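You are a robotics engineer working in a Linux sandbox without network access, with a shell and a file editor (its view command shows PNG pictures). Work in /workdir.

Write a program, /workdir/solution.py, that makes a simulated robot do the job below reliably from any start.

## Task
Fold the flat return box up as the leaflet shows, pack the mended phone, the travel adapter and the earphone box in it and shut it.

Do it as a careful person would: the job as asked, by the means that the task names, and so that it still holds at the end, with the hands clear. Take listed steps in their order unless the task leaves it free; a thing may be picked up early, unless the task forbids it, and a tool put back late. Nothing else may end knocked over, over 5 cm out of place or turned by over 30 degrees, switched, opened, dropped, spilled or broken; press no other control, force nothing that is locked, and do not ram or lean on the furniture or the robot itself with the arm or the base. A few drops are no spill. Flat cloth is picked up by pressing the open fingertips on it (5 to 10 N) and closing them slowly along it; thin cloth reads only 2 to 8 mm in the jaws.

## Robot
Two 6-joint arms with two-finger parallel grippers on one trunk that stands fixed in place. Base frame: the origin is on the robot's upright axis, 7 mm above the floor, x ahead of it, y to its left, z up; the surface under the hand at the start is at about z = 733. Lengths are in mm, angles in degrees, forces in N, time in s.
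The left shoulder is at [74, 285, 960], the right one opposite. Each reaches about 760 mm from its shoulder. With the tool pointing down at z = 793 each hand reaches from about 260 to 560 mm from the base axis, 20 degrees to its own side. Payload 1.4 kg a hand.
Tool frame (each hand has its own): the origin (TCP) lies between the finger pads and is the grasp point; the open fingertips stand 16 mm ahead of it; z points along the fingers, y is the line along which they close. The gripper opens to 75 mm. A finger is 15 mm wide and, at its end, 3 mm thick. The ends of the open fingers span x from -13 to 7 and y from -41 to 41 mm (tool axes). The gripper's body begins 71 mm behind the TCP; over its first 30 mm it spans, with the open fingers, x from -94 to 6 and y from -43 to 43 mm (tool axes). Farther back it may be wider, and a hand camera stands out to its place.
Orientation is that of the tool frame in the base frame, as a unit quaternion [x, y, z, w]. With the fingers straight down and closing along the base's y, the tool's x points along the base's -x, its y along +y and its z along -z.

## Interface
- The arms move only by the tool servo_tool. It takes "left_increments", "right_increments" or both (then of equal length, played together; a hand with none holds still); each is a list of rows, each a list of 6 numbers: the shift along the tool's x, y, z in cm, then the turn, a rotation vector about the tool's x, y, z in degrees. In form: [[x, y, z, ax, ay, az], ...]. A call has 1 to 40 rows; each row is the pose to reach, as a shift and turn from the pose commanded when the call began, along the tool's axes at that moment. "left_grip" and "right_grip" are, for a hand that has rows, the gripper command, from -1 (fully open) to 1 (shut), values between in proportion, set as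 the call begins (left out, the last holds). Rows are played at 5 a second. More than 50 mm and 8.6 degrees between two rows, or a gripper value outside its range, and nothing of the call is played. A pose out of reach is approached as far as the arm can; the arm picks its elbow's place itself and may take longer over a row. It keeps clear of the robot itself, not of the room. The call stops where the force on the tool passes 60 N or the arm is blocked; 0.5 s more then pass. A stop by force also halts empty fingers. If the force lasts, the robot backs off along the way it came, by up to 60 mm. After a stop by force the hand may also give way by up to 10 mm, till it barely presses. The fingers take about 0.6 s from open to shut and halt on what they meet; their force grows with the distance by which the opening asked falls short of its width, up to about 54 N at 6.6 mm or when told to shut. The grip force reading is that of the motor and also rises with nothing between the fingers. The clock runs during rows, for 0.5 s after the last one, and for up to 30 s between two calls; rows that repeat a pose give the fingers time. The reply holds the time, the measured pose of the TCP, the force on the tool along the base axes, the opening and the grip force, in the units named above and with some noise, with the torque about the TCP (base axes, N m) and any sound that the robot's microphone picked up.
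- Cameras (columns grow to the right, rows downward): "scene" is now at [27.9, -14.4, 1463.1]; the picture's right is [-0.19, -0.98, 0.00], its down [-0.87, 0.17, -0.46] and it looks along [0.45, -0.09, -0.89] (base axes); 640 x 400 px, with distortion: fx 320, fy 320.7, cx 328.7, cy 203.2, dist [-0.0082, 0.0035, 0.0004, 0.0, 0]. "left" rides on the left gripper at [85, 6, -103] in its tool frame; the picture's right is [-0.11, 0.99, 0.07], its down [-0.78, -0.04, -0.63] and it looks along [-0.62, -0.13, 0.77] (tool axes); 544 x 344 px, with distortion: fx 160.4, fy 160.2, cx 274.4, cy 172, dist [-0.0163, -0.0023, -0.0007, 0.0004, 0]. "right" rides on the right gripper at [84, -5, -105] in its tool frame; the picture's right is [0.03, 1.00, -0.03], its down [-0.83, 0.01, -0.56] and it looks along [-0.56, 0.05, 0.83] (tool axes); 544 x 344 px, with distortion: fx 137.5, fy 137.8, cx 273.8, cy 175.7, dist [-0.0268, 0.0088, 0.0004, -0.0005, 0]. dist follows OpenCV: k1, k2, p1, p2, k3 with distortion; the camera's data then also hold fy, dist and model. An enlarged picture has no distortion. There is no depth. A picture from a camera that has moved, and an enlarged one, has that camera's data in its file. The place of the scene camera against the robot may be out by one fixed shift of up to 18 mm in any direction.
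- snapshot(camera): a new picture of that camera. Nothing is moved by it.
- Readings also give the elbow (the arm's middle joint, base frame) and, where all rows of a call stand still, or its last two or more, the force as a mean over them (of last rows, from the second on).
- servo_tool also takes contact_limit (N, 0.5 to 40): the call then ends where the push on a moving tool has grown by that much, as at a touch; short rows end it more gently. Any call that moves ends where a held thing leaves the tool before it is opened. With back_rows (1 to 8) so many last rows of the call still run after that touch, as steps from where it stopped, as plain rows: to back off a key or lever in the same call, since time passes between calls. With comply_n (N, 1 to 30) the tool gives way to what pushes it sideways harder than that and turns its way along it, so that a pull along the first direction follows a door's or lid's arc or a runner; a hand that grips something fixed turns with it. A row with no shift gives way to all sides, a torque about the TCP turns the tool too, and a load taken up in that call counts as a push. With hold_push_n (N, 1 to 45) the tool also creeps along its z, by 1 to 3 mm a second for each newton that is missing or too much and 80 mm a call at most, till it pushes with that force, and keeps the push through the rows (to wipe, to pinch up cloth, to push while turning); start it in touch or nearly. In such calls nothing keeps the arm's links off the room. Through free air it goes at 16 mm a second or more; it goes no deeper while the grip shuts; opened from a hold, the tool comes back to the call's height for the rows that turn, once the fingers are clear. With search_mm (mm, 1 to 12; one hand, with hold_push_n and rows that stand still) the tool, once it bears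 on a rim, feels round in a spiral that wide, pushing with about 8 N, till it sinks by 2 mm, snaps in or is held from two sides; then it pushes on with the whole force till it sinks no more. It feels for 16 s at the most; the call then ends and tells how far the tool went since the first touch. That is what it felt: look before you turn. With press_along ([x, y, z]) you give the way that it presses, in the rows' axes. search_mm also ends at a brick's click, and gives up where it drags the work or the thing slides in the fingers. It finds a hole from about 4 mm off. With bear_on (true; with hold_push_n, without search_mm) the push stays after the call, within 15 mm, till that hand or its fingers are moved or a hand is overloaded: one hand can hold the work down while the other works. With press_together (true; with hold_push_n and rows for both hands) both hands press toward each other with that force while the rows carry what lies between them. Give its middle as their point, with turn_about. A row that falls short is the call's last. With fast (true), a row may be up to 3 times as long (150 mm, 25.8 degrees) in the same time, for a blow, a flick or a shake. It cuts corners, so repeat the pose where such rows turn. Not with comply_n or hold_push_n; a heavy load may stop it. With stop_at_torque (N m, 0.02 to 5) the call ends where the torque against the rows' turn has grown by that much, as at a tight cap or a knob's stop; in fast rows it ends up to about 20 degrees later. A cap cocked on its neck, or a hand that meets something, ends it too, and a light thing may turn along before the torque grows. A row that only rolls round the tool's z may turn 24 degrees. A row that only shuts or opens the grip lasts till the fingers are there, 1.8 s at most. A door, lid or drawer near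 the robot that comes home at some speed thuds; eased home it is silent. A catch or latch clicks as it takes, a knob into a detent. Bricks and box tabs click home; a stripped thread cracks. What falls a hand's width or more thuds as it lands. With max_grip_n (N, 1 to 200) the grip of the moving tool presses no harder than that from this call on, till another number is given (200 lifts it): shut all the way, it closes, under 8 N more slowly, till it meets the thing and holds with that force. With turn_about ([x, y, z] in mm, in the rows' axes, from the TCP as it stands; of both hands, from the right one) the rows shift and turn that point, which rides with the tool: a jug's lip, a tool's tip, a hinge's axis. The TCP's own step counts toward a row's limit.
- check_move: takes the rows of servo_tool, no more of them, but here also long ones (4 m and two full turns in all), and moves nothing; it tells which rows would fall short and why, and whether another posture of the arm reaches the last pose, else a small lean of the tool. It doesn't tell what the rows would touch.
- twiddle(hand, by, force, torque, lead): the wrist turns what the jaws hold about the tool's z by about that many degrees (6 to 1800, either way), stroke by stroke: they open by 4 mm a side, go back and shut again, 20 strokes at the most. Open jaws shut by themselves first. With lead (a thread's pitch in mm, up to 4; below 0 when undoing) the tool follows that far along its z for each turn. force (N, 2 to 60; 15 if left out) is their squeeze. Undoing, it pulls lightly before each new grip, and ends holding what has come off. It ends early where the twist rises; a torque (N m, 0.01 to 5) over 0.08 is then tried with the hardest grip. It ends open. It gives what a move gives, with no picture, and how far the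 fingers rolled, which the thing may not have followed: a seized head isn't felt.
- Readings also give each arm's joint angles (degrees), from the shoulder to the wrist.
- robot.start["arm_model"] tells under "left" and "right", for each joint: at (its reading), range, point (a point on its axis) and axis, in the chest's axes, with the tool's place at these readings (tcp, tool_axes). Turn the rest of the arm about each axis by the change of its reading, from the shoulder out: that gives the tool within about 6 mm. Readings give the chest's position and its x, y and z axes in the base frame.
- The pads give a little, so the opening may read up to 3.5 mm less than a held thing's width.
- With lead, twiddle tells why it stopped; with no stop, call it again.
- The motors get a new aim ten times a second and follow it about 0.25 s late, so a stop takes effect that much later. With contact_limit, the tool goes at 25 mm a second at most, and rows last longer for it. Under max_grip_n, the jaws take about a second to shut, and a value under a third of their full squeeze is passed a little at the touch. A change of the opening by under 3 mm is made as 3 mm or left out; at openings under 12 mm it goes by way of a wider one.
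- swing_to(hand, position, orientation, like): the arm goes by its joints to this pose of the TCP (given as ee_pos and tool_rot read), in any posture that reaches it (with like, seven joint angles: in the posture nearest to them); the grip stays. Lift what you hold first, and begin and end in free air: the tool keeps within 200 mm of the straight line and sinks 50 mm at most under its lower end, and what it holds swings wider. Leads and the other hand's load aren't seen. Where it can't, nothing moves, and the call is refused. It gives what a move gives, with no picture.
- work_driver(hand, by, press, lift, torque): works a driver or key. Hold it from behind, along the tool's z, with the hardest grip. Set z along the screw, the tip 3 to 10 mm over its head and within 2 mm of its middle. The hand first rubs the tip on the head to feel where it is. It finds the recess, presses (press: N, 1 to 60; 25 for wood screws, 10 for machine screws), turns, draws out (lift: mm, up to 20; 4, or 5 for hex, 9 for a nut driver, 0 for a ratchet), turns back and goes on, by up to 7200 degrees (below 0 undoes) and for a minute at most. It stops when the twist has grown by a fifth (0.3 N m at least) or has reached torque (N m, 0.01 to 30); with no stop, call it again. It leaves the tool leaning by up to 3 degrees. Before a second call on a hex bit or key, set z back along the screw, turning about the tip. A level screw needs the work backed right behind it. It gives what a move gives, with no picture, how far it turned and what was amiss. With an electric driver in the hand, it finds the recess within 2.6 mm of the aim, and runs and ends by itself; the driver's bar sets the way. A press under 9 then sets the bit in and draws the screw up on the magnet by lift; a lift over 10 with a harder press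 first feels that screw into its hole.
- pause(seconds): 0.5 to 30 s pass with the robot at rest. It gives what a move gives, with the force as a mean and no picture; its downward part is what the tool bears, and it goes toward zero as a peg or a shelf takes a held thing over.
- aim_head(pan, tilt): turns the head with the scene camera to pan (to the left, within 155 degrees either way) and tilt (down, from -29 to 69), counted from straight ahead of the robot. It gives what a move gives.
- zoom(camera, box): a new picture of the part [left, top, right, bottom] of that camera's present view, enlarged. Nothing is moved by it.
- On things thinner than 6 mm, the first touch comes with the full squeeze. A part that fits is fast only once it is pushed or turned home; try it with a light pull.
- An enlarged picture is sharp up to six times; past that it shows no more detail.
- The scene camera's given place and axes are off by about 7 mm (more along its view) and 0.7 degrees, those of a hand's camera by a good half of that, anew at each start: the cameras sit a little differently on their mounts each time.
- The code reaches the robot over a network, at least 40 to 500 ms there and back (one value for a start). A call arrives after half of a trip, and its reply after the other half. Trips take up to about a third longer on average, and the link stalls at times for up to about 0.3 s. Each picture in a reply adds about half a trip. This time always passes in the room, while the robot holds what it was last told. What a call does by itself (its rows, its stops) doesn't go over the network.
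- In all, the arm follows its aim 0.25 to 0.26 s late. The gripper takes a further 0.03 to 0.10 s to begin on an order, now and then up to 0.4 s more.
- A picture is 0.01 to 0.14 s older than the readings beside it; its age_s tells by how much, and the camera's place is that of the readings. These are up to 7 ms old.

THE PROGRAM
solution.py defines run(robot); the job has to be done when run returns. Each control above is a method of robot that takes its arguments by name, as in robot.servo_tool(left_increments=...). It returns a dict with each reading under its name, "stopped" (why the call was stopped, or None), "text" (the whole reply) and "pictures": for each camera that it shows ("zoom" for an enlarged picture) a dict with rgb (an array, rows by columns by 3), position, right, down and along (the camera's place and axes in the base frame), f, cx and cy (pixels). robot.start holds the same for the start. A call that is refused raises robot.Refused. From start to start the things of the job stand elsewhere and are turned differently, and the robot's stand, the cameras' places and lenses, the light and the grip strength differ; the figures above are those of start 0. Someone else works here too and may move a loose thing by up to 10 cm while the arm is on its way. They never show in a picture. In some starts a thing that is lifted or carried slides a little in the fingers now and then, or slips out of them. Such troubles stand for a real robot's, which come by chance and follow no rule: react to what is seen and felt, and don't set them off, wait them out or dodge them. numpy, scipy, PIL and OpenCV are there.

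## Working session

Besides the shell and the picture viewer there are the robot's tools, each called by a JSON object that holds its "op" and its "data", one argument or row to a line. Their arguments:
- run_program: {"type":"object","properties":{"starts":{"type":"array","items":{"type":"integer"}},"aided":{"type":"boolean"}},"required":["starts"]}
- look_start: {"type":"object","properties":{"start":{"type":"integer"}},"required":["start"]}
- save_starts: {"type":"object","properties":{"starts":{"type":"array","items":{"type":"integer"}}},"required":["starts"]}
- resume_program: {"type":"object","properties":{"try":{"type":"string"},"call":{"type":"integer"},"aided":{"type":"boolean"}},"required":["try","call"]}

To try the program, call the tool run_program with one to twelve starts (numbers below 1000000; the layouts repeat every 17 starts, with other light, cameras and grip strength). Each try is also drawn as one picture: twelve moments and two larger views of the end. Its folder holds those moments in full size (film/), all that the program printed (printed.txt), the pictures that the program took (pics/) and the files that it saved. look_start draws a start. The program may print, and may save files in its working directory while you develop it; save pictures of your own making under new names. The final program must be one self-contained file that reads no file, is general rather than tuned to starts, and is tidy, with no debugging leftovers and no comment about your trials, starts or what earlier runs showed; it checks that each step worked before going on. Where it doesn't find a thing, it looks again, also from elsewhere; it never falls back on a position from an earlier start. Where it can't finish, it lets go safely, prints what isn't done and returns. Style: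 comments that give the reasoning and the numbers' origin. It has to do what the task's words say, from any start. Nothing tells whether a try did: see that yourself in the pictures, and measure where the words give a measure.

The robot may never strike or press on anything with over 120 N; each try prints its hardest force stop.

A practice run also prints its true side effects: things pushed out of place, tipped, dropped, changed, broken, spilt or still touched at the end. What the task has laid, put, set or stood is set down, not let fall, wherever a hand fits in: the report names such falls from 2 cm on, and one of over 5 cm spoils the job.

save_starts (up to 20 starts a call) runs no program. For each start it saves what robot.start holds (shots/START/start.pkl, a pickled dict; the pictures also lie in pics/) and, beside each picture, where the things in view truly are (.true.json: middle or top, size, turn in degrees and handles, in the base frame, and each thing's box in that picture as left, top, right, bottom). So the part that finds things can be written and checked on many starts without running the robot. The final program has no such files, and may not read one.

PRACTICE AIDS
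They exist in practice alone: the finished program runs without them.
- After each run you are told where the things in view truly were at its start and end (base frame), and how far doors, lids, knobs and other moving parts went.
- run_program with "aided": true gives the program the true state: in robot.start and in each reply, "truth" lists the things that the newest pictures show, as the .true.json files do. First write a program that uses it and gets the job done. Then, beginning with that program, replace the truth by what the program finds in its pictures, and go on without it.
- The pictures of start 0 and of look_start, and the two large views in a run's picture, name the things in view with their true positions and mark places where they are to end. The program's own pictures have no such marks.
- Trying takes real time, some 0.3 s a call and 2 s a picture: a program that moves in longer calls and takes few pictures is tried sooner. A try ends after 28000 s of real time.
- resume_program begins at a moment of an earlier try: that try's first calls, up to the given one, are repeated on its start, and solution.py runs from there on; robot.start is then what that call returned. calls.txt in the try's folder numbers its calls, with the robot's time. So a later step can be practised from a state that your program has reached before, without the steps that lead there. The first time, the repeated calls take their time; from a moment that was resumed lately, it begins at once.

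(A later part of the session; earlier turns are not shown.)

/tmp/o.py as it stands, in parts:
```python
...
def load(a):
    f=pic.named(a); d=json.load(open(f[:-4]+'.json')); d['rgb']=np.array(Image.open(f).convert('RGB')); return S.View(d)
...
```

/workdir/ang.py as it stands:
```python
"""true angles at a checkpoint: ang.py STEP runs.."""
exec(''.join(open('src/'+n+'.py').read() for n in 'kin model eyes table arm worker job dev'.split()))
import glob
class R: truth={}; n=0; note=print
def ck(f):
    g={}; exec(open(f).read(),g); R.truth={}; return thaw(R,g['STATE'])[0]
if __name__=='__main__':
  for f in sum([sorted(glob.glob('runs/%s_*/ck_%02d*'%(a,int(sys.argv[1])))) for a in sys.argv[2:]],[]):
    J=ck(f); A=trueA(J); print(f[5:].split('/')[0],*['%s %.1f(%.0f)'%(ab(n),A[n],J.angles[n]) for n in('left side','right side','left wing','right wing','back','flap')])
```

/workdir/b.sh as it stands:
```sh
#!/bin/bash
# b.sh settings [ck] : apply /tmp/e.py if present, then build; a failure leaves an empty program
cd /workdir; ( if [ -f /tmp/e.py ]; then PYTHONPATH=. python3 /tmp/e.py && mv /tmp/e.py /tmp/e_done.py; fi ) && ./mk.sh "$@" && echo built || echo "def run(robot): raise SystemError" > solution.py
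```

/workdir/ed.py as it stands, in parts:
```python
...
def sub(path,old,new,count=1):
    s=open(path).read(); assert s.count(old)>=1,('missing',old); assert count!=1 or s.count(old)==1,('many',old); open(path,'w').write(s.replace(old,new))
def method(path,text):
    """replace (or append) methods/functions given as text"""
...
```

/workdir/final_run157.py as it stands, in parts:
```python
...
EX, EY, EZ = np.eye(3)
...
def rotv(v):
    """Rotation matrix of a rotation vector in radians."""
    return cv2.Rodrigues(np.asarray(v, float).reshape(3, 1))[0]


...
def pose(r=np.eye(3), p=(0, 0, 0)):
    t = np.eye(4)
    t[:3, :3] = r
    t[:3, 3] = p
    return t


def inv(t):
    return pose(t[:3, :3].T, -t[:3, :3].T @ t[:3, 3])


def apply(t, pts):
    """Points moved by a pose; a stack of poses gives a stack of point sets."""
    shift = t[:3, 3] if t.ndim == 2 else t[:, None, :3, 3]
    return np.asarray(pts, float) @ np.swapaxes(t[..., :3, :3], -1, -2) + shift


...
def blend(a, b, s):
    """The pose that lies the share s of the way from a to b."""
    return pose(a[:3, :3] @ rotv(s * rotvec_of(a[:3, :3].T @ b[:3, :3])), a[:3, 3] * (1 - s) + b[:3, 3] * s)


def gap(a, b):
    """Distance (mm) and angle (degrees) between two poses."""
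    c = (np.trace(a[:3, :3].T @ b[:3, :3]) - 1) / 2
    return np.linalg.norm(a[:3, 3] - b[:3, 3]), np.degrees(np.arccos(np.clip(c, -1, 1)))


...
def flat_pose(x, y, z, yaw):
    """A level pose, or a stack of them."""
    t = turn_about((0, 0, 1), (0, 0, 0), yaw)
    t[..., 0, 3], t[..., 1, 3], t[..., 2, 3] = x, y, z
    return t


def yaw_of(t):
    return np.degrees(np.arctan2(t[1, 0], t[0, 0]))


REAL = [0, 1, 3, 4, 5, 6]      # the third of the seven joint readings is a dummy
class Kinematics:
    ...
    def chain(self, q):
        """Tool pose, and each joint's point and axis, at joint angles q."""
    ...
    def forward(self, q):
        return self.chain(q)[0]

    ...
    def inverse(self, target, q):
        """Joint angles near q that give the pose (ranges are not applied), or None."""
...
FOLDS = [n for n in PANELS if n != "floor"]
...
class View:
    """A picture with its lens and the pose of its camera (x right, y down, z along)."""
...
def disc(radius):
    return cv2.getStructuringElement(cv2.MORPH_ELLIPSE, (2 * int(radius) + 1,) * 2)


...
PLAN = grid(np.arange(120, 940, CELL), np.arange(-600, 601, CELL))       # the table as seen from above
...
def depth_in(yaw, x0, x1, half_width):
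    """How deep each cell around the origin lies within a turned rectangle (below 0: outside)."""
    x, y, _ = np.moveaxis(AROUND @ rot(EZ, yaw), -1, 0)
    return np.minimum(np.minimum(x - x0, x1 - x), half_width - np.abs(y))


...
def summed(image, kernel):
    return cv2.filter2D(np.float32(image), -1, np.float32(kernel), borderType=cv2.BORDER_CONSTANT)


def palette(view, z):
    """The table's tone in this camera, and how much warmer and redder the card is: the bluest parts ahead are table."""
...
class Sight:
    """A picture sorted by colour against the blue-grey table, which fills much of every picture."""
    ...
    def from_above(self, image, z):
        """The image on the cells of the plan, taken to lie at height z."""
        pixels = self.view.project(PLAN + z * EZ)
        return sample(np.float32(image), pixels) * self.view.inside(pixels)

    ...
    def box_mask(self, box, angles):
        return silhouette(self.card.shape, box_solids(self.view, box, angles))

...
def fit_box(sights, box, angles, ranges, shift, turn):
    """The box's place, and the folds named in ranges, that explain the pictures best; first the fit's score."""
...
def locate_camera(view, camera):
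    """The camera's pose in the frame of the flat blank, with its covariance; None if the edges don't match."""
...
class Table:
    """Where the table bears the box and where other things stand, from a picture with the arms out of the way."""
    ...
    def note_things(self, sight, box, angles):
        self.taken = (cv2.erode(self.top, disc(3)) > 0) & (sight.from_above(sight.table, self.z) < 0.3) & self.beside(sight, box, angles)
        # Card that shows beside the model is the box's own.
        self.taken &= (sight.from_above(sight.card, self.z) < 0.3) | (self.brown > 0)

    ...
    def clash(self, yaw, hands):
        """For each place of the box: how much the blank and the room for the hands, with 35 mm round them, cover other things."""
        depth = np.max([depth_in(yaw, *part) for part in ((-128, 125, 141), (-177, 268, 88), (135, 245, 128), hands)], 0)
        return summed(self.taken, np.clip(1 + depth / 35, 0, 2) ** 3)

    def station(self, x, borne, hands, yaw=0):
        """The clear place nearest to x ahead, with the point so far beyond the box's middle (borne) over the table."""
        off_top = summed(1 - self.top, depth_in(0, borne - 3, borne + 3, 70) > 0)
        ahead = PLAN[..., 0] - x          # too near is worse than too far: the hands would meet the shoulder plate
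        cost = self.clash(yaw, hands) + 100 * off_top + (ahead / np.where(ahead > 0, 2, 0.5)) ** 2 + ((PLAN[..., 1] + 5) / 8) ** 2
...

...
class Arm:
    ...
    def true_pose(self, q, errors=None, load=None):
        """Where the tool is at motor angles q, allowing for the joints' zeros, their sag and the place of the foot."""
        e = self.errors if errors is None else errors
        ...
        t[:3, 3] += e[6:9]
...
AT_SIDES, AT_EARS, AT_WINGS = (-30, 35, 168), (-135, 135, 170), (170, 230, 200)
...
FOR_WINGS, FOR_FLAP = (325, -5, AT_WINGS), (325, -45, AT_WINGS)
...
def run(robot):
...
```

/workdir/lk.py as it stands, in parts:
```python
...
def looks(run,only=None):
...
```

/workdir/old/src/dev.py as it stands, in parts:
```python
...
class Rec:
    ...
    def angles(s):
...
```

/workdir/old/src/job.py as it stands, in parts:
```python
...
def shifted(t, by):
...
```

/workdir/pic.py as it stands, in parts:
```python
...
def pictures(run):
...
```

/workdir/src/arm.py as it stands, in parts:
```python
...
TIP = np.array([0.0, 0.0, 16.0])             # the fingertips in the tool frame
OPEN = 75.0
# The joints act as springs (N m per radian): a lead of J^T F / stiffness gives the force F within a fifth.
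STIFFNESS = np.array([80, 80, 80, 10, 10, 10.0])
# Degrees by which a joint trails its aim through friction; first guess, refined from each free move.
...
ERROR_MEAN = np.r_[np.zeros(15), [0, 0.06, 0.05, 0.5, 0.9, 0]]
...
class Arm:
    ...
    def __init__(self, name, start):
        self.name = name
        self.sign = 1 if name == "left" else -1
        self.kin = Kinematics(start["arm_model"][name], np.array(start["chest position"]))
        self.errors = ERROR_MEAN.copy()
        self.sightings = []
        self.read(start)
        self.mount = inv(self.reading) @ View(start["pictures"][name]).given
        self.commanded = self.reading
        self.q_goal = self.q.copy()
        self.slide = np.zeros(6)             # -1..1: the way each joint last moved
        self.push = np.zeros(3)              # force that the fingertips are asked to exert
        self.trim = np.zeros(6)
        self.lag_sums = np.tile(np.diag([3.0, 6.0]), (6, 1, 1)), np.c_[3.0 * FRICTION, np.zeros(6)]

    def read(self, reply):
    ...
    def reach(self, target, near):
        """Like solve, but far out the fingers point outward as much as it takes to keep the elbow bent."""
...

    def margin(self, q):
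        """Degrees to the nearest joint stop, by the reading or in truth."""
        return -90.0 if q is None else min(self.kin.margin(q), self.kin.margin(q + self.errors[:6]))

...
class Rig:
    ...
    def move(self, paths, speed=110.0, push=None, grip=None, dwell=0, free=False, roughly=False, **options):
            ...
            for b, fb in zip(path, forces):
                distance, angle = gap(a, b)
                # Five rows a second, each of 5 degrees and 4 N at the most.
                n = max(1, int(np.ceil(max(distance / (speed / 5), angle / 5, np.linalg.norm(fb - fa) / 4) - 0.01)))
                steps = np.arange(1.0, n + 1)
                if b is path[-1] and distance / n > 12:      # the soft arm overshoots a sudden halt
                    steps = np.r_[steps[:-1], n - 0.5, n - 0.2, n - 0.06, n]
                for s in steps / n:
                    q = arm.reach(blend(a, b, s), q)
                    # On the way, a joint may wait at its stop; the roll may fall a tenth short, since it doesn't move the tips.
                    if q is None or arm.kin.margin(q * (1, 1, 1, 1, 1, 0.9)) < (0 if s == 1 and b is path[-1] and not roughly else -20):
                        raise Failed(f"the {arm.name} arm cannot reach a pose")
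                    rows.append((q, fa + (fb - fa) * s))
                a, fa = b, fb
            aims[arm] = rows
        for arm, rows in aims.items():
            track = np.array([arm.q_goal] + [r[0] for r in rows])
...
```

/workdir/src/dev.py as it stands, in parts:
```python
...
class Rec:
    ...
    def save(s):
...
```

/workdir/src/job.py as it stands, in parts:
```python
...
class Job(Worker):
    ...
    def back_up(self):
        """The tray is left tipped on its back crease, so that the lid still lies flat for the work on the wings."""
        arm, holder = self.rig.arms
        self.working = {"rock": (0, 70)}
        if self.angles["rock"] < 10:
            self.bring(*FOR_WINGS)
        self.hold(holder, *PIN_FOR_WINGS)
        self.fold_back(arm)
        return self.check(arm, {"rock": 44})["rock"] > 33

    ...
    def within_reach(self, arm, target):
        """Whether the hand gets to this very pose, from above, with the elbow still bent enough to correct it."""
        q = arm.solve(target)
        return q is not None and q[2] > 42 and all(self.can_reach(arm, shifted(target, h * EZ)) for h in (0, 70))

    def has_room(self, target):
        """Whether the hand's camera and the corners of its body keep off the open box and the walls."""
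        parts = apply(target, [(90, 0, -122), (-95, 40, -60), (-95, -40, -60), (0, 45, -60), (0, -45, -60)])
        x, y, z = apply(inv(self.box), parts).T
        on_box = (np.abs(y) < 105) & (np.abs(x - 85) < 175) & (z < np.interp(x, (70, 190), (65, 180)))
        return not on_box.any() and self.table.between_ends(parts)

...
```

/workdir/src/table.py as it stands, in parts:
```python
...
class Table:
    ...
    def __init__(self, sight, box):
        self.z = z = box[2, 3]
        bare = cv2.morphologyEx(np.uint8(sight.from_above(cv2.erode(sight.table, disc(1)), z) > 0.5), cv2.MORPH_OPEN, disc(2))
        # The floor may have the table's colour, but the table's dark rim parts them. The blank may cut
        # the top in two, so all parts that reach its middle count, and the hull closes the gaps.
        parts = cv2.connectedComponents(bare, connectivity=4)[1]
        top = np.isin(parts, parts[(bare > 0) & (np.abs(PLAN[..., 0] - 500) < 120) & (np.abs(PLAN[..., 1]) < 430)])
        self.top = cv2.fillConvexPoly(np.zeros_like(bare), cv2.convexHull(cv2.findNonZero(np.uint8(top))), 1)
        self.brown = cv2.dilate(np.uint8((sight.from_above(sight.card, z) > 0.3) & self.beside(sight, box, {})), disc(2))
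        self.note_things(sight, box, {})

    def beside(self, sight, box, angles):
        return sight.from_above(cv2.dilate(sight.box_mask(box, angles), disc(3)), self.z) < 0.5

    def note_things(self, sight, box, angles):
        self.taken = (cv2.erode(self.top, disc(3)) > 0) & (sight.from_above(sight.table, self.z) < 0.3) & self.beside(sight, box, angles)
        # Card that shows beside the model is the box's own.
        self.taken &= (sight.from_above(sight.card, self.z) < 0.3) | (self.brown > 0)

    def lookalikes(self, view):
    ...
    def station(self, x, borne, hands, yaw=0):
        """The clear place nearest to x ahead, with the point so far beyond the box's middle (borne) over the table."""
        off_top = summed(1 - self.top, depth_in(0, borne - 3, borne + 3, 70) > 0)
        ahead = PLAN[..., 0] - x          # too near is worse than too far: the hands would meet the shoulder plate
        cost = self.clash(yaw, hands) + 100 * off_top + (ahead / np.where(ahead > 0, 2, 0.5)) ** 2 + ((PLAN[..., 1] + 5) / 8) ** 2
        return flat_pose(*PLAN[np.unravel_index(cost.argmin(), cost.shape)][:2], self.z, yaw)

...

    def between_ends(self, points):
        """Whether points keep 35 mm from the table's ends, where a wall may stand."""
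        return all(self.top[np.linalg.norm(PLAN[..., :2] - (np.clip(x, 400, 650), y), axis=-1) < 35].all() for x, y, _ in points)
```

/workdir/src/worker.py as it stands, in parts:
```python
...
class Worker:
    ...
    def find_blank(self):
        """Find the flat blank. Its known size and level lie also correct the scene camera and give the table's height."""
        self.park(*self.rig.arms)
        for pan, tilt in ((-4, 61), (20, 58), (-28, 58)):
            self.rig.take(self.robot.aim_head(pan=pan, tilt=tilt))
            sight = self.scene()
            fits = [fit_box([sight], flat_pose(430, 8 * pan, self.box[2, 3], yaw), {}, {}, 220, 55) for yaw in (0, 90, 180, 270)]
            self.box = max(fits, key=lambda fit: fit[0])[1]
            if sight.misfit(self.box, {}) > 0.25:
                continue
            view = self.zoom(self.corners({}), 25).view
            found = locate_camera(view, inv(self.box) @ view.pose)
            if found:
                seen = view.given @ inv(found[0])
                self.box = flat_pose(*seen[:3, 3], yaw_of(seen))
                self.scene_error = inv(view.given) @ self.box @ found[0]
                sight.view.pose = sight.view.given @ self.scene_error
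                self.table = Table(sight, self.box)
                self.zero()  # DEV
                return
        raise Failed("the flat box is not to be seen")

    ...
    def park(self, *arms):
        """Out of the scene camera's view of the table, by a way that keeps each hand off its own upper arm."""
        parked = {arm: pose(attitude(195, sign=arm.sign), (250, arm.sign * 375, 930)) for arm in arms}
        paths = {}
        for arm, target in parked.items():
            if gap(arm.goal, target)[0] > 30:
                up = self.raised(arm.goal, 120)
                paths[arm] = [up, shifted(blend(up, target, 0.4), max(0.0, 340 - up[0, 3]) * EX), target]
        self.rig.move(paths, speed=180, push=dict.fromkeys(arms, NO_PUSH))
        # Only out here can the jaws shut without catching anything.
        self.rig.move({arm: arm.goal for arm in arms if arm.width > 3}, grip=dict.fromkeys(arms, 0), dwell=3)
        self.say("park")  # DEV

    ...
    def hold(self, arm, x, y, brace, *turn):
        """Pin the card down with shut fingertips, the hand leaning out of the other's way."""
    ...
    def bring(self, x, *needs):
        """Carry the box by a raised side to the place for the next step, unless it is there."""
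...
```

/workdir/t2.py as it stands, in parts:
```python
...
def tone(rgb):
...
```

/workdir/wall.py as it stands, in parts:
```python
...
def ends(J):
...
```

```bash
cd /workdir && cat > tb.py <<'E'
"""rebuild the table map of a run offline"""
from ang import *
import json,pic
from PIL import Image
def V(f):
    d=json.load(open(f[:-4]+'.json')); d['rgb']=np.array(Image.open(f).convert('RGB')); return View(d)
def table(run):
    p=pic.pictures('runs/%s_start%s'%tuple(run.split('_'))); calls=[l.split() for l in open('runs/%s_start%s/calls.txt'%tuple(run.split('_'))) if l[0].isdigit()]
    n=[int(c[0]) for c in calls if c[3]=='aim_head'][-1]+1
    v=V(p[n]); pal=palette(v,740); s=Sight(v,*pal)
    box=max([fit_box([s],flat_pose(430,-32,740,yaw),{},{},220,55) for yaw in (0,180)],key=lambda f:f[0])[1]
    z=V(p[n+1]); found=locate_camera(z,inv(box)@z.pose); seen=z.given@inv(found[0]); box=flat_pose(*seen[:3,3],yaw_of(seen)); err=inv(z.given)@box@found[0]
    v.pose=v.given@err; T=Table(s,box)
    def sight(n):
        w=V(p[n]); w.pose=w.given@err; return Sight(w,*pal)
    return T,box,sight,p
def draw(T): return np.uint8(np.dstack([T.taken*255,T.top*90,T.brown*255]))[::-1,::-1]
if __name__=='__main__':
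    T,box,sight,p=table('157_170'); print(box[:3,3]); ims=[draw(T)]
    print(T.station(*FOR_WINGS)[:2,3])
    A=dict.fromkeys(FOLDS+['rock'],0.0); A.update({n:90 for n in FOLDS if 'side' in n or 'ear' in n or n in('front','top','inner')})
    for n in (212,214):
        s=sight(n); b=fit_box([s],box,A,{},160,30)[1]; T.note_things(s,b,A); print(n,b[:2,3],T.station(*FOR_WINGS)[:2,3]); ims.append(draw(T))
        c=T.clash(0,AT_WINGS); print(np.round(c[51,110:165:4]))
    Image.fromarray(np.vstack([cv2.resize(np.hstack(ims),(1280,290)),np.hstack([V(p[n]).rgb.astype(np.uint8) for n in(212,214)])])).save('pics/a.png')
E
python3 tb.py
```

```text
[ 4.28545845e+02 -1.97453129e-01  7.52505647e+02]
[328.  -4.]
212 [327.45717466  -5.89311934] [ 328. -108.]
[981. 516. 332. 321. 377. 450. 533. 611. 658. 664. 664. 658. 640. 632.]
214 [327.76376546  -5.81139686] [ 328. -108.]
[970. 511. 332. 324. 386. 462. 551. 633. 680. 688. 688. 682. 664. 656.]
```

View /workdir/pics/a.png

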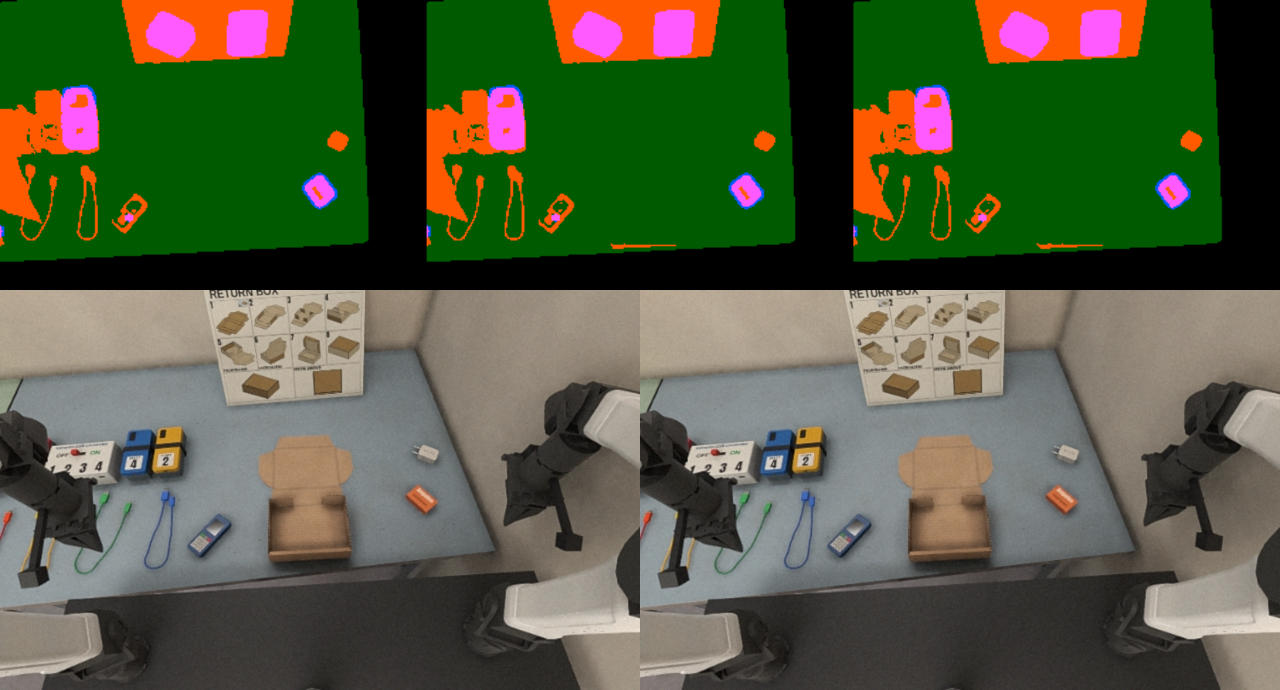

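```bash
cd /workdir && cat > wall3.py <<'E'
from wall import *
import sys
for run in sys.argv[1:]:
    cks=sorted(glob.glob('runs/%s/ck_*'%run)); L=pickle.load(open('runs/%s/log.pkl'%run,'rb')); J=ck(cks[min(3,len(cks)-1)]); K=J.rig.right.kin; e=ends(J)[0]
    marks=[(int(l.split()[0]),l.split()[3]) for l in open('runs/%s/notes.txt'%run) if ' # ' in l]
    prev=None; out=[]
    for n,k,r,i in L:
        if prev and 'right_increments' in k:
            q=np.array(prev['right_joint angles'])[REAL]; T=K.forward(q); d=[]
            for row in k['right_increments']:
                q2=K.inverse(T@pose(rotv(np.radians(row[3:])),np.array(row[:3])*10),q)
                if q2 is None: continue
                q=q2; t,p,_=K.chain(q); pts=np.r_[p[3:5],apply(t,[(90,0,-122)])]; d.append([v[1]-np.polyval(e,v[0]) for v in pts])
            if d:
                d=np.array(d); out.append((round(d.min()),int(d.min(0).argmin()),i,[m for j,m in marks if j<i][-1],round(d[0].min()),round(d[-1].min())))
        if 'right_joint angles' in r: prev=r
    print(run,'leant',sum('leant' in r.get('text','') for _,_,r,_ in L),sorted(out)[:5])
E
python3 wall3.py 135_start102 142_start111 142_start113 156_start134 156_start140 130_start94
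python3 - <<'E'
from tb import *
T,box,sight,p=table('157_170'); s=sight(214)
np.set_printoptions(precision=2,suppress=True,linewidth=200)
print(s.tone[266:284,310].T); print(s.table[266:284,310])
E
```

```text
135_start102 leant 50 [(-32, 2, 362, 'pack', 27, -32), (-16, 2, 363, 'pack', -16, 349), (17, 1, 216, 'back_up', 327, 17), (17, 1, 413, 'shut', 395, 17), (18, 1, 305, 'pack', 255, 18)]
142_start111 leant 0 [(35, 1, 167, 'front_up', 354, 35), (35, 1, 219, 'back_up', 363, 35), (37, 1, 159, 'front_up', 333, 37), (38, 1, 241, 'wing_in', 277, 38), (38, 1, 305, 'pack', 285, 38)]
142_start113 leant 8 [(14, 2, 380, 'pack', 14, 329), (15, 1, 430, 'shut', 400, 15), (16, 1, 227, 'back_up', 324, 16), (16, 2, 379, 'pack', 133, 16), (17, 1, 167, 'front_up', 318, 17)]
156_start134 leant 0 [(74, 1, 151, 'ear_in', 379, 74), (77, 1, 461, 'pack', 381, 77), (78, 1, 337, 'flap_in', 318, 78), (78, 1, 497, 'shut', 393, 78), (79, 1, 19, 'square_up', 177, 79)]
156_start140 leant 0 [(61, 1, 207, 'room_for_wings', 345, 61), (62, 1, 398, 'pack', 383, 62), (63, 1, 231, 'wing_in', 261, 63), (64, 1, 71, 'side_up', 64, 371), (64, 1, 197, 'front_up', 347, 64)]
130_start94 leant 73 [(13, 1, 230, 'back_up', 375, 13), (13, 1, 433, 'shut', 387, 13), (14, 1, 160, 'front_up', 317, 14), (16, 1, 220, 'front_up', 295, 16), (16, 1, 317, 'pack', 298, 16)]
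[[ 0.62  0.59  0.55  0.48  0.37  0.25  0.16  0.13  0.12  0.13  0.13  0.13  0.14  0.13  0.13  0.14  0.18  0.23]
 [-0.01 -0.   -0.01 -0.01 -0.01  0.02  0.02  0.   -0.01 -0.01 -0.   -0.   -0.01 -0.01 -0.   -0.   -0.01 -0.03]
 [-0.71 -0.76 -0.86 -1.02 -1.21 -1.29 -1.28 -1.25 -1.21 -1.18 -1.14 -1.11 -1.06 -1.02 -1.01 -1.02 -1.05 -1.06]]
[0. 0. 0. 0. 0. 0. 0. 0. 0. 0. 0. 0. 0. 0. 0. 0. 0. 0.]
```

```bash
cd /workdir && python3 - <<'E'
from wall import *
run='135_start102'; L=pickle.load(open('runs/%s/log.pkl'%run,'rb')); J=ck(sorted(glob.glob('runs/%s/ck_*'%run))[5]); a=J.rig.right; e=ends(J)[0]
print(np.round(a.errors[:9],1))
for n,k,r,i in L:
    if 353<=i<=364 and 'right_joint angles' in r:
        q=np.array(r['right_joint angles'])[REAL]; c=apply(a.true_pose(q),(90,0,-122))
        print(i,len(k.get('right_increments',[])),r['right_ee_pos'],I(q),'cam',I(c),'in',round(c[1]-np.polyval(e,c[0])),r['right_force'],r['stopped'])
# true wrist margins where touching / not touching at the park
for run in ('110_start77','121_start85','130_start94','135_start102','142_start113','142_start111','155_start139','130_start97','135_start101','116_start79'):
    L=pickle.load(open('runs/%s/log.pkl'%run,'rb')); J=ck(sorted(glob.glob('runs/%s/ck_*'%run))[5]); a=J.rig.right; e=ends(J)[0]; d={True:[],False:[]}
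    for n,k,r,i in L:
        if 'right_joint angles' in r and r['right_ee_pos'][1]<-360 and r['right_ee_pos'][2]>900:
            q=np.array(r['right_joint angles'])[REAL]; p=a.kin.chain(q+a.errors[:6])[1][4]+a.errors[6:9]; d['leant' in r['text']].append(p[1]-np.polyval(e,p[0]))
    print(run,*['%s %.0f..%.0f'%(k,min(v),max(v)) for k,v in d.items() if v])
E
sed -n '581,626p;675,738p' src/job.py
```

```text
[ 0.6 -0.3  0.2 -0.3  0.4  0.   6.7  6.8  4. ]
354 19 [522.8, -340.9, 826.3] 3,67,39,82,100,-56 cam 500,-382,971 in 39 [-2.4, 0.1, 1.2] None
356 8 [523.6, -341.7, 775.0] 3,71,44,73,100,-56 cam 502,-384,920 in 38 [-1.9, 0.1, -0.1] None
357 3 [527.0, -341.6, 777.9] 3,71,43,74,100,-56 cam 504,-384,923 in 38 [-1.0, 0.6, 0.0] None
358 5 [526.8, -341.1, 755.9] 3,72,45,70,100,-56 cam 503,-384,900 in 38 [-0.4, 0.1, 1.5] None
359 7 [526.8, -341.6, 755.8] 3,72,45,70,100,-56 cam 503,-384,901 in 38 [-0.1, 0.9, 1.0] None
360 5 [528.5, -341.6, 793.3] 3,70,42,76,100,-56 cam 504,-384,938 in 38 [0.4, 0.5, -0.5] None
361 4 [525.2, -341.9, 797.7] 3,70,41,77,100,-56 cam 503,-384,943 in 38 [0.3, 0.4, -1.3] None
362 11 [408.2, -329.9, 826.5] -4,23,112,44,78,-96 cam 413,-433,932 in -5 [1.3, 10.8, 3.9] None
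363 15 [409.5, 15.0, 825.0] 43,50,68,54,81,-46 cam 411,-91,930 in 337 [-3.0, -2.6, 0.1] None
110_start77 True 34..34 False 34..42
121_start85 True 33..33 False 33..44
130_start94 True 34..35 False 34..44
135_start102 True 34..35 False 35..45
142_start113 True 30..30 False 30..43
142_start111 False 37..45
155_start139 False 33..44
130_start97 False 41..59
135_start101 False 35..42
116_start79 False 33..42
    def pack(self, item, slot):
        """Lay an item crosswise in the tray with its middle at slot. One that lies badly in there is taken up again."""
        self.bring(*FOR_SHUTTING)
        self.release()
        self.park(*self.rig.arms)
        self.look()
        done, place = self.packed(item) if self.attempt else (False, None)
        if done:
            return True
        place = self.find(item) if place is None else place
        chosen = self.choose_grasp(item, place)
        if not chosen:
            self.draw_nearer(item, place)
            return False
        arm, grasp, pitch = chosen
        place = self.pick(item, place, arm, grasp)
        # How far from the item's middle, pins included, the fingers have taken it, counted toward the camera.
        grasp = inv(place) @ arm.now
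        along = (apply(grasp, TIP)[0] - item.pins / 2) * np.sign(grasp[0, 0])
        self.rig.carrying = True
        try:
            self.carry(arm, item, flat_pose(*slot, CARD, arm.sign * 90) @ tip_at(attitude(0, np.clip(pitch, 12, 22)), (along, 0, GRASP_HEIGHT)))
        finally:
            self.put_down(arm)
        self.park(arm)
        self.look()
        return self.packed(item)[0]

    def find(self, item):
        """Search the table for an item: in three enlarged pictures, and then from above with each hand."""
        z, where = self.box[2, 3], (self.table.top > 0) & ~around(self.box, 90)
        enough = item.match - 0.05 * self.attempt
        sights = [self.zoom((500, y, z), 290) for y in (260, 0, -260)]
        match, place = max((s.find_item(item, z, where) for s in sights), key=lambda m: m[0])
        self.spotted("scene", item, match, place)  # DEV
        for arm in self.rig.arms:
            if match < enough:
                self.travel({arm: tip_at(attitude(180, -10, 0, arm.sign), (450, arm.sign * 230, z + 150))})
                match, place = self.hand_sight(arm).find_item(item, z, where)
                self.park(arm)
        if match < enough:
            raise Failed(f"the {item.name} is not to be seen")
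        match, closer = self.zoom(place[:3, 3], 110).find_item(item, z, around(place, 25))
        self.spotted("closer", item, match, closer)  # DEV
        return closer if match > 1.4 else place

    def pick(self, item, place, arm, grasp):
        """Hover, look whether the item is still there, and take it. Returns where it lay."""
        self.travel({arm: shifted(grasp, 70 * EZ)}, height=0, grip=item.size[1] + 18)
        match, seen = self.hand_sight(arm).find_item(item, place[2, 3], around(place, 30))
        self.spotted("hand", item, match, seen)  # DEV
        # The item's body may hide its pins from this camera.
        seen = min((seen, seen @ flat_pose(0, 0, 0, 180)), key=lambda way: gap(place, way)[1])
        if match < 0.85 or max(gap(place, seen)) > 18:
            raise Failed(f"the {item.name} is no longer where it was seen")
        grasp = seen @ inv(place) @ grasp
        self.rig.move({arm: shifted(grasp, 22 * EZ)}, speed=60, dwell=1)
        self.rig.settle(arm, 2.5)
        self.rig.move({arm: grasp}, speed=35, dwell=1)
        self.rig.settle(arm)
        self.say("at item", arm)  # DEV
        self.rig.move({arm: arm.goal}, grip={arm: 0}, dwell=6, max_grip_n=item.squeeze)
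        self.say("grip", arm)  # DEV
        return seen

    def carry(self, arm, item, target):
        """Take an item to just over its target (box frame): low, in case it slips out, and round the raised lid."""
        def go(stage):
            if min(abs(arm.width - across) for across in item.size[1:]) > 9:          # it fits under the lid on its edge too
                raise Failed(f"the {item.name} is not in the fingers")
            self.travel({arm: stage}, height=apply(stage, TIP)[2] - self.box[2, 3])
            self.say("carry", arm)  # DEV
        go(shifted(arm.goal, 35 * EZ))
        x, y, _ = self.tip(arm)
        if x > 40 and max(x, abs(y)) > HALF_Y:
            wide = np.sign(y) * max(abs(y), 195)
            go(shifted(arm.goal, self.along((0, wide - y, 10))))
            go(self.box @ shifted(target, (-10, wide - apply(target, TIP)[1], 55)))
        before = self.box
        go(shifted(before @ target, 65 * EZ))
        self.look()
        if self.is_at(before, 6, 6, 3):          # the look without the hand in the way was the better one
            self.box = before
        go(shifted(self.box @ target, 65 * EZ))
        self.rig.settle(arm)
        self.rig.move({arm: shifted(self.box @ target, 10 * EZ)}, speed=50, dwell=1)
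        self.rig.settle(arm, 2.5)
        self.say("low", arm)  # DEV

    def put_down(self, arm):
        """Lower what the hand holds until something bears it, open a little and draw the fingers out."""
        self.rig.carrying = False
        self.rig.take(self.robot.pause(seconds=0.5))
        if arm.width > 10:
            self.rig.move({arm: shifted(arm.goal, (GRASP_HEIGHT - 3 - self.tip(arm)[2]) * EZ)}, speed=35, dwell=1)
        self.say("down", arm)  # DEV
        self.rig.move({arm: arm.stay()}, grip={arm: arm.width + 7}, dwell=4, max_grip_n=200)
        self.let_up(arm, (0, 0, 80 - self.tip(arm)[2]))
        self.say("out", arm)  # DEV

    def packed(self, item):
        """Whether the item lies in the tray, clear of the lid's wings and flap; also its pose, if it is in there."""
        match, place = self.zoom(self.box[:3, 3], 130).find_item(item, self.box[2, 3] + CARD, within(self.box, HALF_X, HALF_Y))
        self.spotted("in box", item, match, place)  # DEV
        if match < 1.15:
            return False, None
        x, y, _ = apply(inv(self.box) @ place, [(a, b * item.size[1] / 2, 0) for a in (-item.size[0] / 2, item.size[0] / 2 + item.pins) for b in (-1, 1)]).T
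        return -55 < x.min() and x.max() < 74 and np.abs(y).max() < 85, place

    # ------------------------------------------------------------ leaflet 8: the lid
```

```bash
cd /workdir && grep -n "between_ends\|has_room\|\.beside(\|note_things\|\.brown\|\.reach(" src/*.py | cut -c1-170; cat > /tmp/e.py <<'E'
from ed import *
sub('src/arm.py','''OPEN = 75.0
''','''OPEN = 75.0
HAND = [(90, 0, -122), (-95, 40, -60), (-95, -40, -60), (0, 45, -60), (0, -45, -60)]       # its camera and its body's corners
''')
sub('src/arm.py','''        self.errors = ERROR_MEAN.copy()
''','''        self.errors = ERROR_MEAN.copy()
        self.bound = (0, self.sign * 415)    # the table's end as a line y(x); until it is seen, a hand's length beyond the shoulder
''')
sub('src/arm.py','''    def margin(self, q):
        """Degrees to the nearest joint stop, by''','''    def overhang(self, q):
        """A wall may stand at the table's end: how far the thick wrist lacks of 45 mm from there, or the hand of 20."""
        wrist = self.kin.chain(q + self.errors[:6])[1][4] + self.errors[6:9]
        x, y, _ = np.vstack([wrist, apply(self.true_pose(q), HAND)]).T
        return np.max(self.sign * (y - np.polyval(self.bound, x)) + ([45] + [20] * len(HAND)))

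    def steer(self, target, near):
        """Like reach, but the hand gives way inward where it would touch a wall."""
        q = self.reach(target, near)
        lack = 0 if q is None else self.overhang(q)
        return q if lack <= 0 else self.reach(shifted(target, -self.sign * lack * EY), q)

    def margin(self, q):
        """Degrees to the nearest joint stop, by''')
sub('src/arm.py','q = arm.reach(blend(a, b, s), q)','q = arm.steer(blend(a, b, s), q)')
sub('src/worker.py','''                self.table = Table(sight, self.box)
''','''                self.table = Table(sight, self.box)
                for arm in self.rig.arms:
                    arm.bound = self.table.end(arm.sign)
''')
sub('src/worker.py','if gap(arm.goal, target)[0] > 30:','if gap(arm.goal, target)[0] > 40:')
sub('src/table.py','''        self.note_things(sight, box, {})

    def beside(self, sight, box, angles):
        return sight.from_above(cv2.dilate(sight.box_mask(box, angles), disc(3)), self.z) < 0.5

    def note_things(self, sight, box, angles):
        self.taken = (cv2.erode(self.top, disc(3)) > 0) & (sight.from_above(sight.table, self.z) < 0.3) & self.beside(sight, box, angles)
        # Card that shows beside the model is the box's own.
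        self.taken &= (sight.from_above(sight.card, self.z) < 0.3) | (self.brown > 0)
''','''        self.taken = self.covered(sight, box, {})
        self.known = cv2.dilate(np.uint8(self.taken), disc(2)) > 0

    def beside(self, sight, box, angles, pixels=3):
        return sight.from_above(cv2.dilate(sight.box_mask(box, angles), disc(pixels)), self.z) < 0.5

    def covered(self, sight, box, angles):
        return (cv2.erode(self.top, disc(3)) > 0) & (sight.from_above(sight.table, self.z) < 0.3) & self.beside(sight, box, angles)

    def note_things(self, sight, box, angles):
        """Of what is new and has no item's colour, card is the box's own, and what lies close to the box is its shadow."""
        card, item = (sight.from_above(image, self.z) > 0.3 for image in (sight.card, sum(sight.colour.values())))
        self.taken = self.covered(sight, box, angles) & (self.known | item | (~card & self.beside(sight, box, angles, 20)))
''')
sub('src/table.py','''        ahead = PLAN[..., 0] - x ''','''        near_end = summed(1 - self.top, depth_in(0, 130, 170, 370) > 0)          # at the wings, a wrist stands 300 mm to the side
        ahead = PLAN[..., 0] - x ''')
sub('src/table.py','''        cost = self.clash(yaw, hands) + 100 * off_top + (ahead / np.where(ahead > 0, 2, 0.5)) ** 2 + ((PLAN[..., 1] + 5) / 8) ** 2
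''','''        detour = (ahead / np.where(ahead > 0, 2, 0.5)) ** 2 + ((PLAN[..., 1] + 5) / 8) ** 2
        cost = self.clash(yaw, hands) + 100 * (off_top + near_end) + detour
''')
s=open('src/table.py').read(); i=s.index('    def between_ends')
open('src/table.py','w').write(s[:i]+'''    def end(self, sign):
        """The table's left (1) or right (-1) end as a line y(x), from the stretch that no parked hand hides."""
        rows = np.abs(PLAN[:, 0, 0] - 525) < 125
        return np.polyfit(PLAN[rows, 0, 0], sign * (sign * PLAN[rows, :, 1] * self.top[rows]).max(1), 1)
''')
sub('src/job.py','''        return q is not None and q[2] > 42 and all(''','''        return q is not None and q[2] > 42 and arm.overhang(q) < 0 and all(''')
method('src/job.py','''    def has_room(self, target):
        """Whether the hand's camera and the corners of its body keep off the open box."""
        x, y, z = apply(inv(self.box) @ target, HAND).T
        return not np.any((np.abs(y) < 105) & (np.abs(x - 85) < 175) & (z < np.interp(x, (70, 190), (65, 180))))
''')
sub('src/job.py','''        if self.angles["rock"] < 10:
            self.bring(*FOR_WINGS)
        self.hold(holder''','''        if self.attempt and self.angles["rock"] < 10:
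            self.bring(*FOR_WINGS)
        self.hold(holder''')
E
./b.sh "TRIES=6"; cat mk.sh; cat dry.py | head -60; python3 -c "
import pickle; l=pickle.load(open('runs/156_start140/looks.pkl','rb')); print(l[0].keys())"
```

```text
src/arm.py:234:                    q = arm.reach(blend(a, b, s), q)
src/job.py:632:    def has_room(self, target):
src/job.py:637:        return not on_box.any() and self.table.between_ends(parts)
src/job.py:651:                if self.within_reach(arm, grasp) and self.has_room(grasp):
src/job.py:665:            if camera_is_clear and self.within_reach(arm, hook) and self.has_room(hook):
src/table.py:15:        self.brown = cv2.dilate(np.uint8((sight.from_above(sight.card, z) > 0.3) & self.beside(sight, box, {})), disc(2))
src/table.py:16:        self.note_things(sight, box, {})
src/table.py:21:    def note_things(self, sight, box, angles):
src/table.py:22:        self.taken = (cv2.erode(self.top, disc(3)) > 0) & (sight.from_above(sight.table, self.z) < 0.3) & self.beside(sight, box, angles)
src/table.py:24:        self.taken &= (sight.from_above(sight.card, self.z) < 0.3) | (self.brown > 0)
src/table.py:30:        return cv2.warpPerspective(self.brown, warp, view.rgb.shape[1::-1])
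src/table.py:48:    def between_ends(self, points):
src/worker.py:120:        self.table.note_things(self.scene(), self.box, self.angles)
src/worker.py:175:        return clear.all() and arm.margin(arm.reach(target, arm.q_goal)) > 5
built
#!/bin/bash
# mk.sh "python settings" [checkpoint]
cd /workdir
(cd src; cat kin.py model.py eyes.py table.py arm.py worker.py job.py dev.py; cd ..; echo "$1"; [ -n "$2" ] && cat $2) > /workdir/solution.py
python3 -m py_compile /workdir/solution.py
"""dry run of solution.py (needs STATE): reach margins and arm-arm clearance per step"""
import sys,pickle
from scipy.spatial import cKDTree
import os; exec(open(os.environ.get('SOL','/workdir/solution.py')).read()); DRY=True
def boxpts(x0,x1,y0,y1,z0,z1,d=12):
    g=np.stack(np.meshgrid(*[np.linspace(a,b,max(2,int(abs(b-a)/d)+1)) for a,b in((x0,x1),(y0,y1),(z0,z1))]),-1).reshape(-1,3); return g
def cyl(a,b,r):
    u=unit(b-a); v=unit(np.cross(u,[.3,.5,.8])); w=np.cross(u,v); th=np.linspace(0,6.28,14)
    return np.vstack([a+(b-a)*s+rr*(np.outer(np.cos(th),v)+np.outer(np.sin(th),w)) for s in np.linspace(0,1,int(np.linalg.norm(b-a)/14)+2) for rr in ((r,r/2) if s in(0,1) else (r,))])
def handpts(w):
    P=[]
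    for z in np.arange(16,-73,-8.):
        x=np.interp(-z,[-16,0,15,30,42],[-8,-28,-46,-66,-95]); th=np.interp(-z,[-16,0,15,30,42,70],[2.5,6,11,18,27,30])
        for s in(1,-1): P.append(boxpts(x,6,s*w/2,s*(w/2+th),z,z))
    P+=[boxpts(-95,6,-46,46,-60,-80),cyl(np.array([-44,0,-75.]),np.array([-44,0,-195.]),30),boxpts(-98,-74,-16,16,-80,-110),boxpts(-15,75,-6,6,-119,-131),boxpts(73,104,-16,16,-105,-140)]
    return np.vstack(P)
def cloud(a,q,true=True):
    e=a.errors*true
    t,p,ax=a.kin.chain(q+e[:6]); p=p+e[6:9]; T=a.true_pose(q,e); c=apply(T,(-44,0,-165))
    return apply(T,handpts(a.width)),np.vstack([cyl(c,c+100*ax[4],45),cyl(p[3]-45*ax[3],p[3]+45*ax[3],45),cyl(p[2],p[3],55),cyl(p[3],c+70*ax[4],40)])
TRACK=[]; import os; MODES=eval(os.environ.get('M','(1,0)'))
def boxcloud(B,angles,skip=('floor',)):
    out=[]
    for n,T in panel_poses(angles).items():
        if n in skip: continue
        o=np.array(PANELS[n][3],np.float32); g=boxpts(o[:,0].min(),o[:,0].max(),o[:,1].min(),o[:,1].max(),1.5,1.5,4)[::2]
        out.append(apply(B@T,g[[cv2.pointPolygonTest(o,(float(p[0]),float(p[1])),True)>-.5 for p in g]]))
    return np.vstack(out)
class Fake:
    truth={}; seen=set(); Refused=KeyError
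    def __init__(s,n):
        import glob,json
        s.start=pickle.load(open(f'/workdir/shots/{n}/start.pkl','rb')); s.T={t['name']:t for f in glob.glob(f'/workdir/shots/{n}/pics/*.true.json') for t in json.load(open(f))['things']}
    def note(s,*a): pass
    def __getattr__(s,n): return lambda **k:None
stat=[99,99,None,99,99,99]; JOB=[]; _i=Job.__init__
def init(J,*a): _i(J,*a); JOB.append(J)
Job.__init__=init; CL={}
_aim=Arm.aim
def aim(a,q,push): _aim(a,q,push); return q,a.q_aim.copy()
def play(G,aims,grips=None,**o):
    for a,w in (grips or {}).items(): a.width=w if o.get('max_grip_n',200)==200 else 3 if STEP not in (13,14,15) or o['max_grip_n']==20 else ITEM.size[1]
    n=max(map(len,aims.values()),default=0)
    for i in range(n):
        for a,r in aims.items():
            a.q,a.q_aim=r[min(i,len(r)-1)]; m=a.margin(a.q)
            if m<stat[0]: stat[0]=m; stat[2]=(a.name,np.round(a.q).tolist())
        if (n-1-i)%3: continue
        TRACK.append([None]+[(a.q.copy(),a.width) for a in G.arms])
        J=JOB[0]; key=(J.box.tobytes(),str(J.angles))
        if key not in CL: CL[key]=cKDTree(boxcloud(J.box,J.angles))
        for a in G.arms:
            P=np.vstack(cloud(a,a.q)); P=P[np.linalg.norm(P-apply(a.now,TIP),axis=1)>65]; stat[5]=min(stat[5],CL[key].query(P,distance_upper_bound=60)[0].min())
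        for true in MODES:
            A,B=[cloud(a,a.q if true else a.q_aim,true) for a in G.arms]
            stat[1]=min(stat[1],cKDTree(A[0]).query(B[0],distance_upper_bound=60)[0].min())
            stat[3]=min(stat[3],cKDTree(np.vstack(A)).query(B[1],distance_upper_bound=60)[0].min(),cKDTree(B[0]).query(A[1],distance_upper_bound=60)[0].min())
            P=np.vstack(A+B); stat[4]=min(stat[4],np.hypot(np.maximum(P[:,0]-145,0),np.maximum(abs(P[:,2]-885)-15,0)).min())
    return True
Arm.aim=aim; Rig.play=play; Arm.learn_friction=lambda *a:0; Rig.settle=lambda *a,**k:0; Rig.take=lambda *a:0
dict_keys(['n', 'views', 'pal', 'box0', 'guess', 'folds', 'box', 'angles', 'T', 'A'])
```

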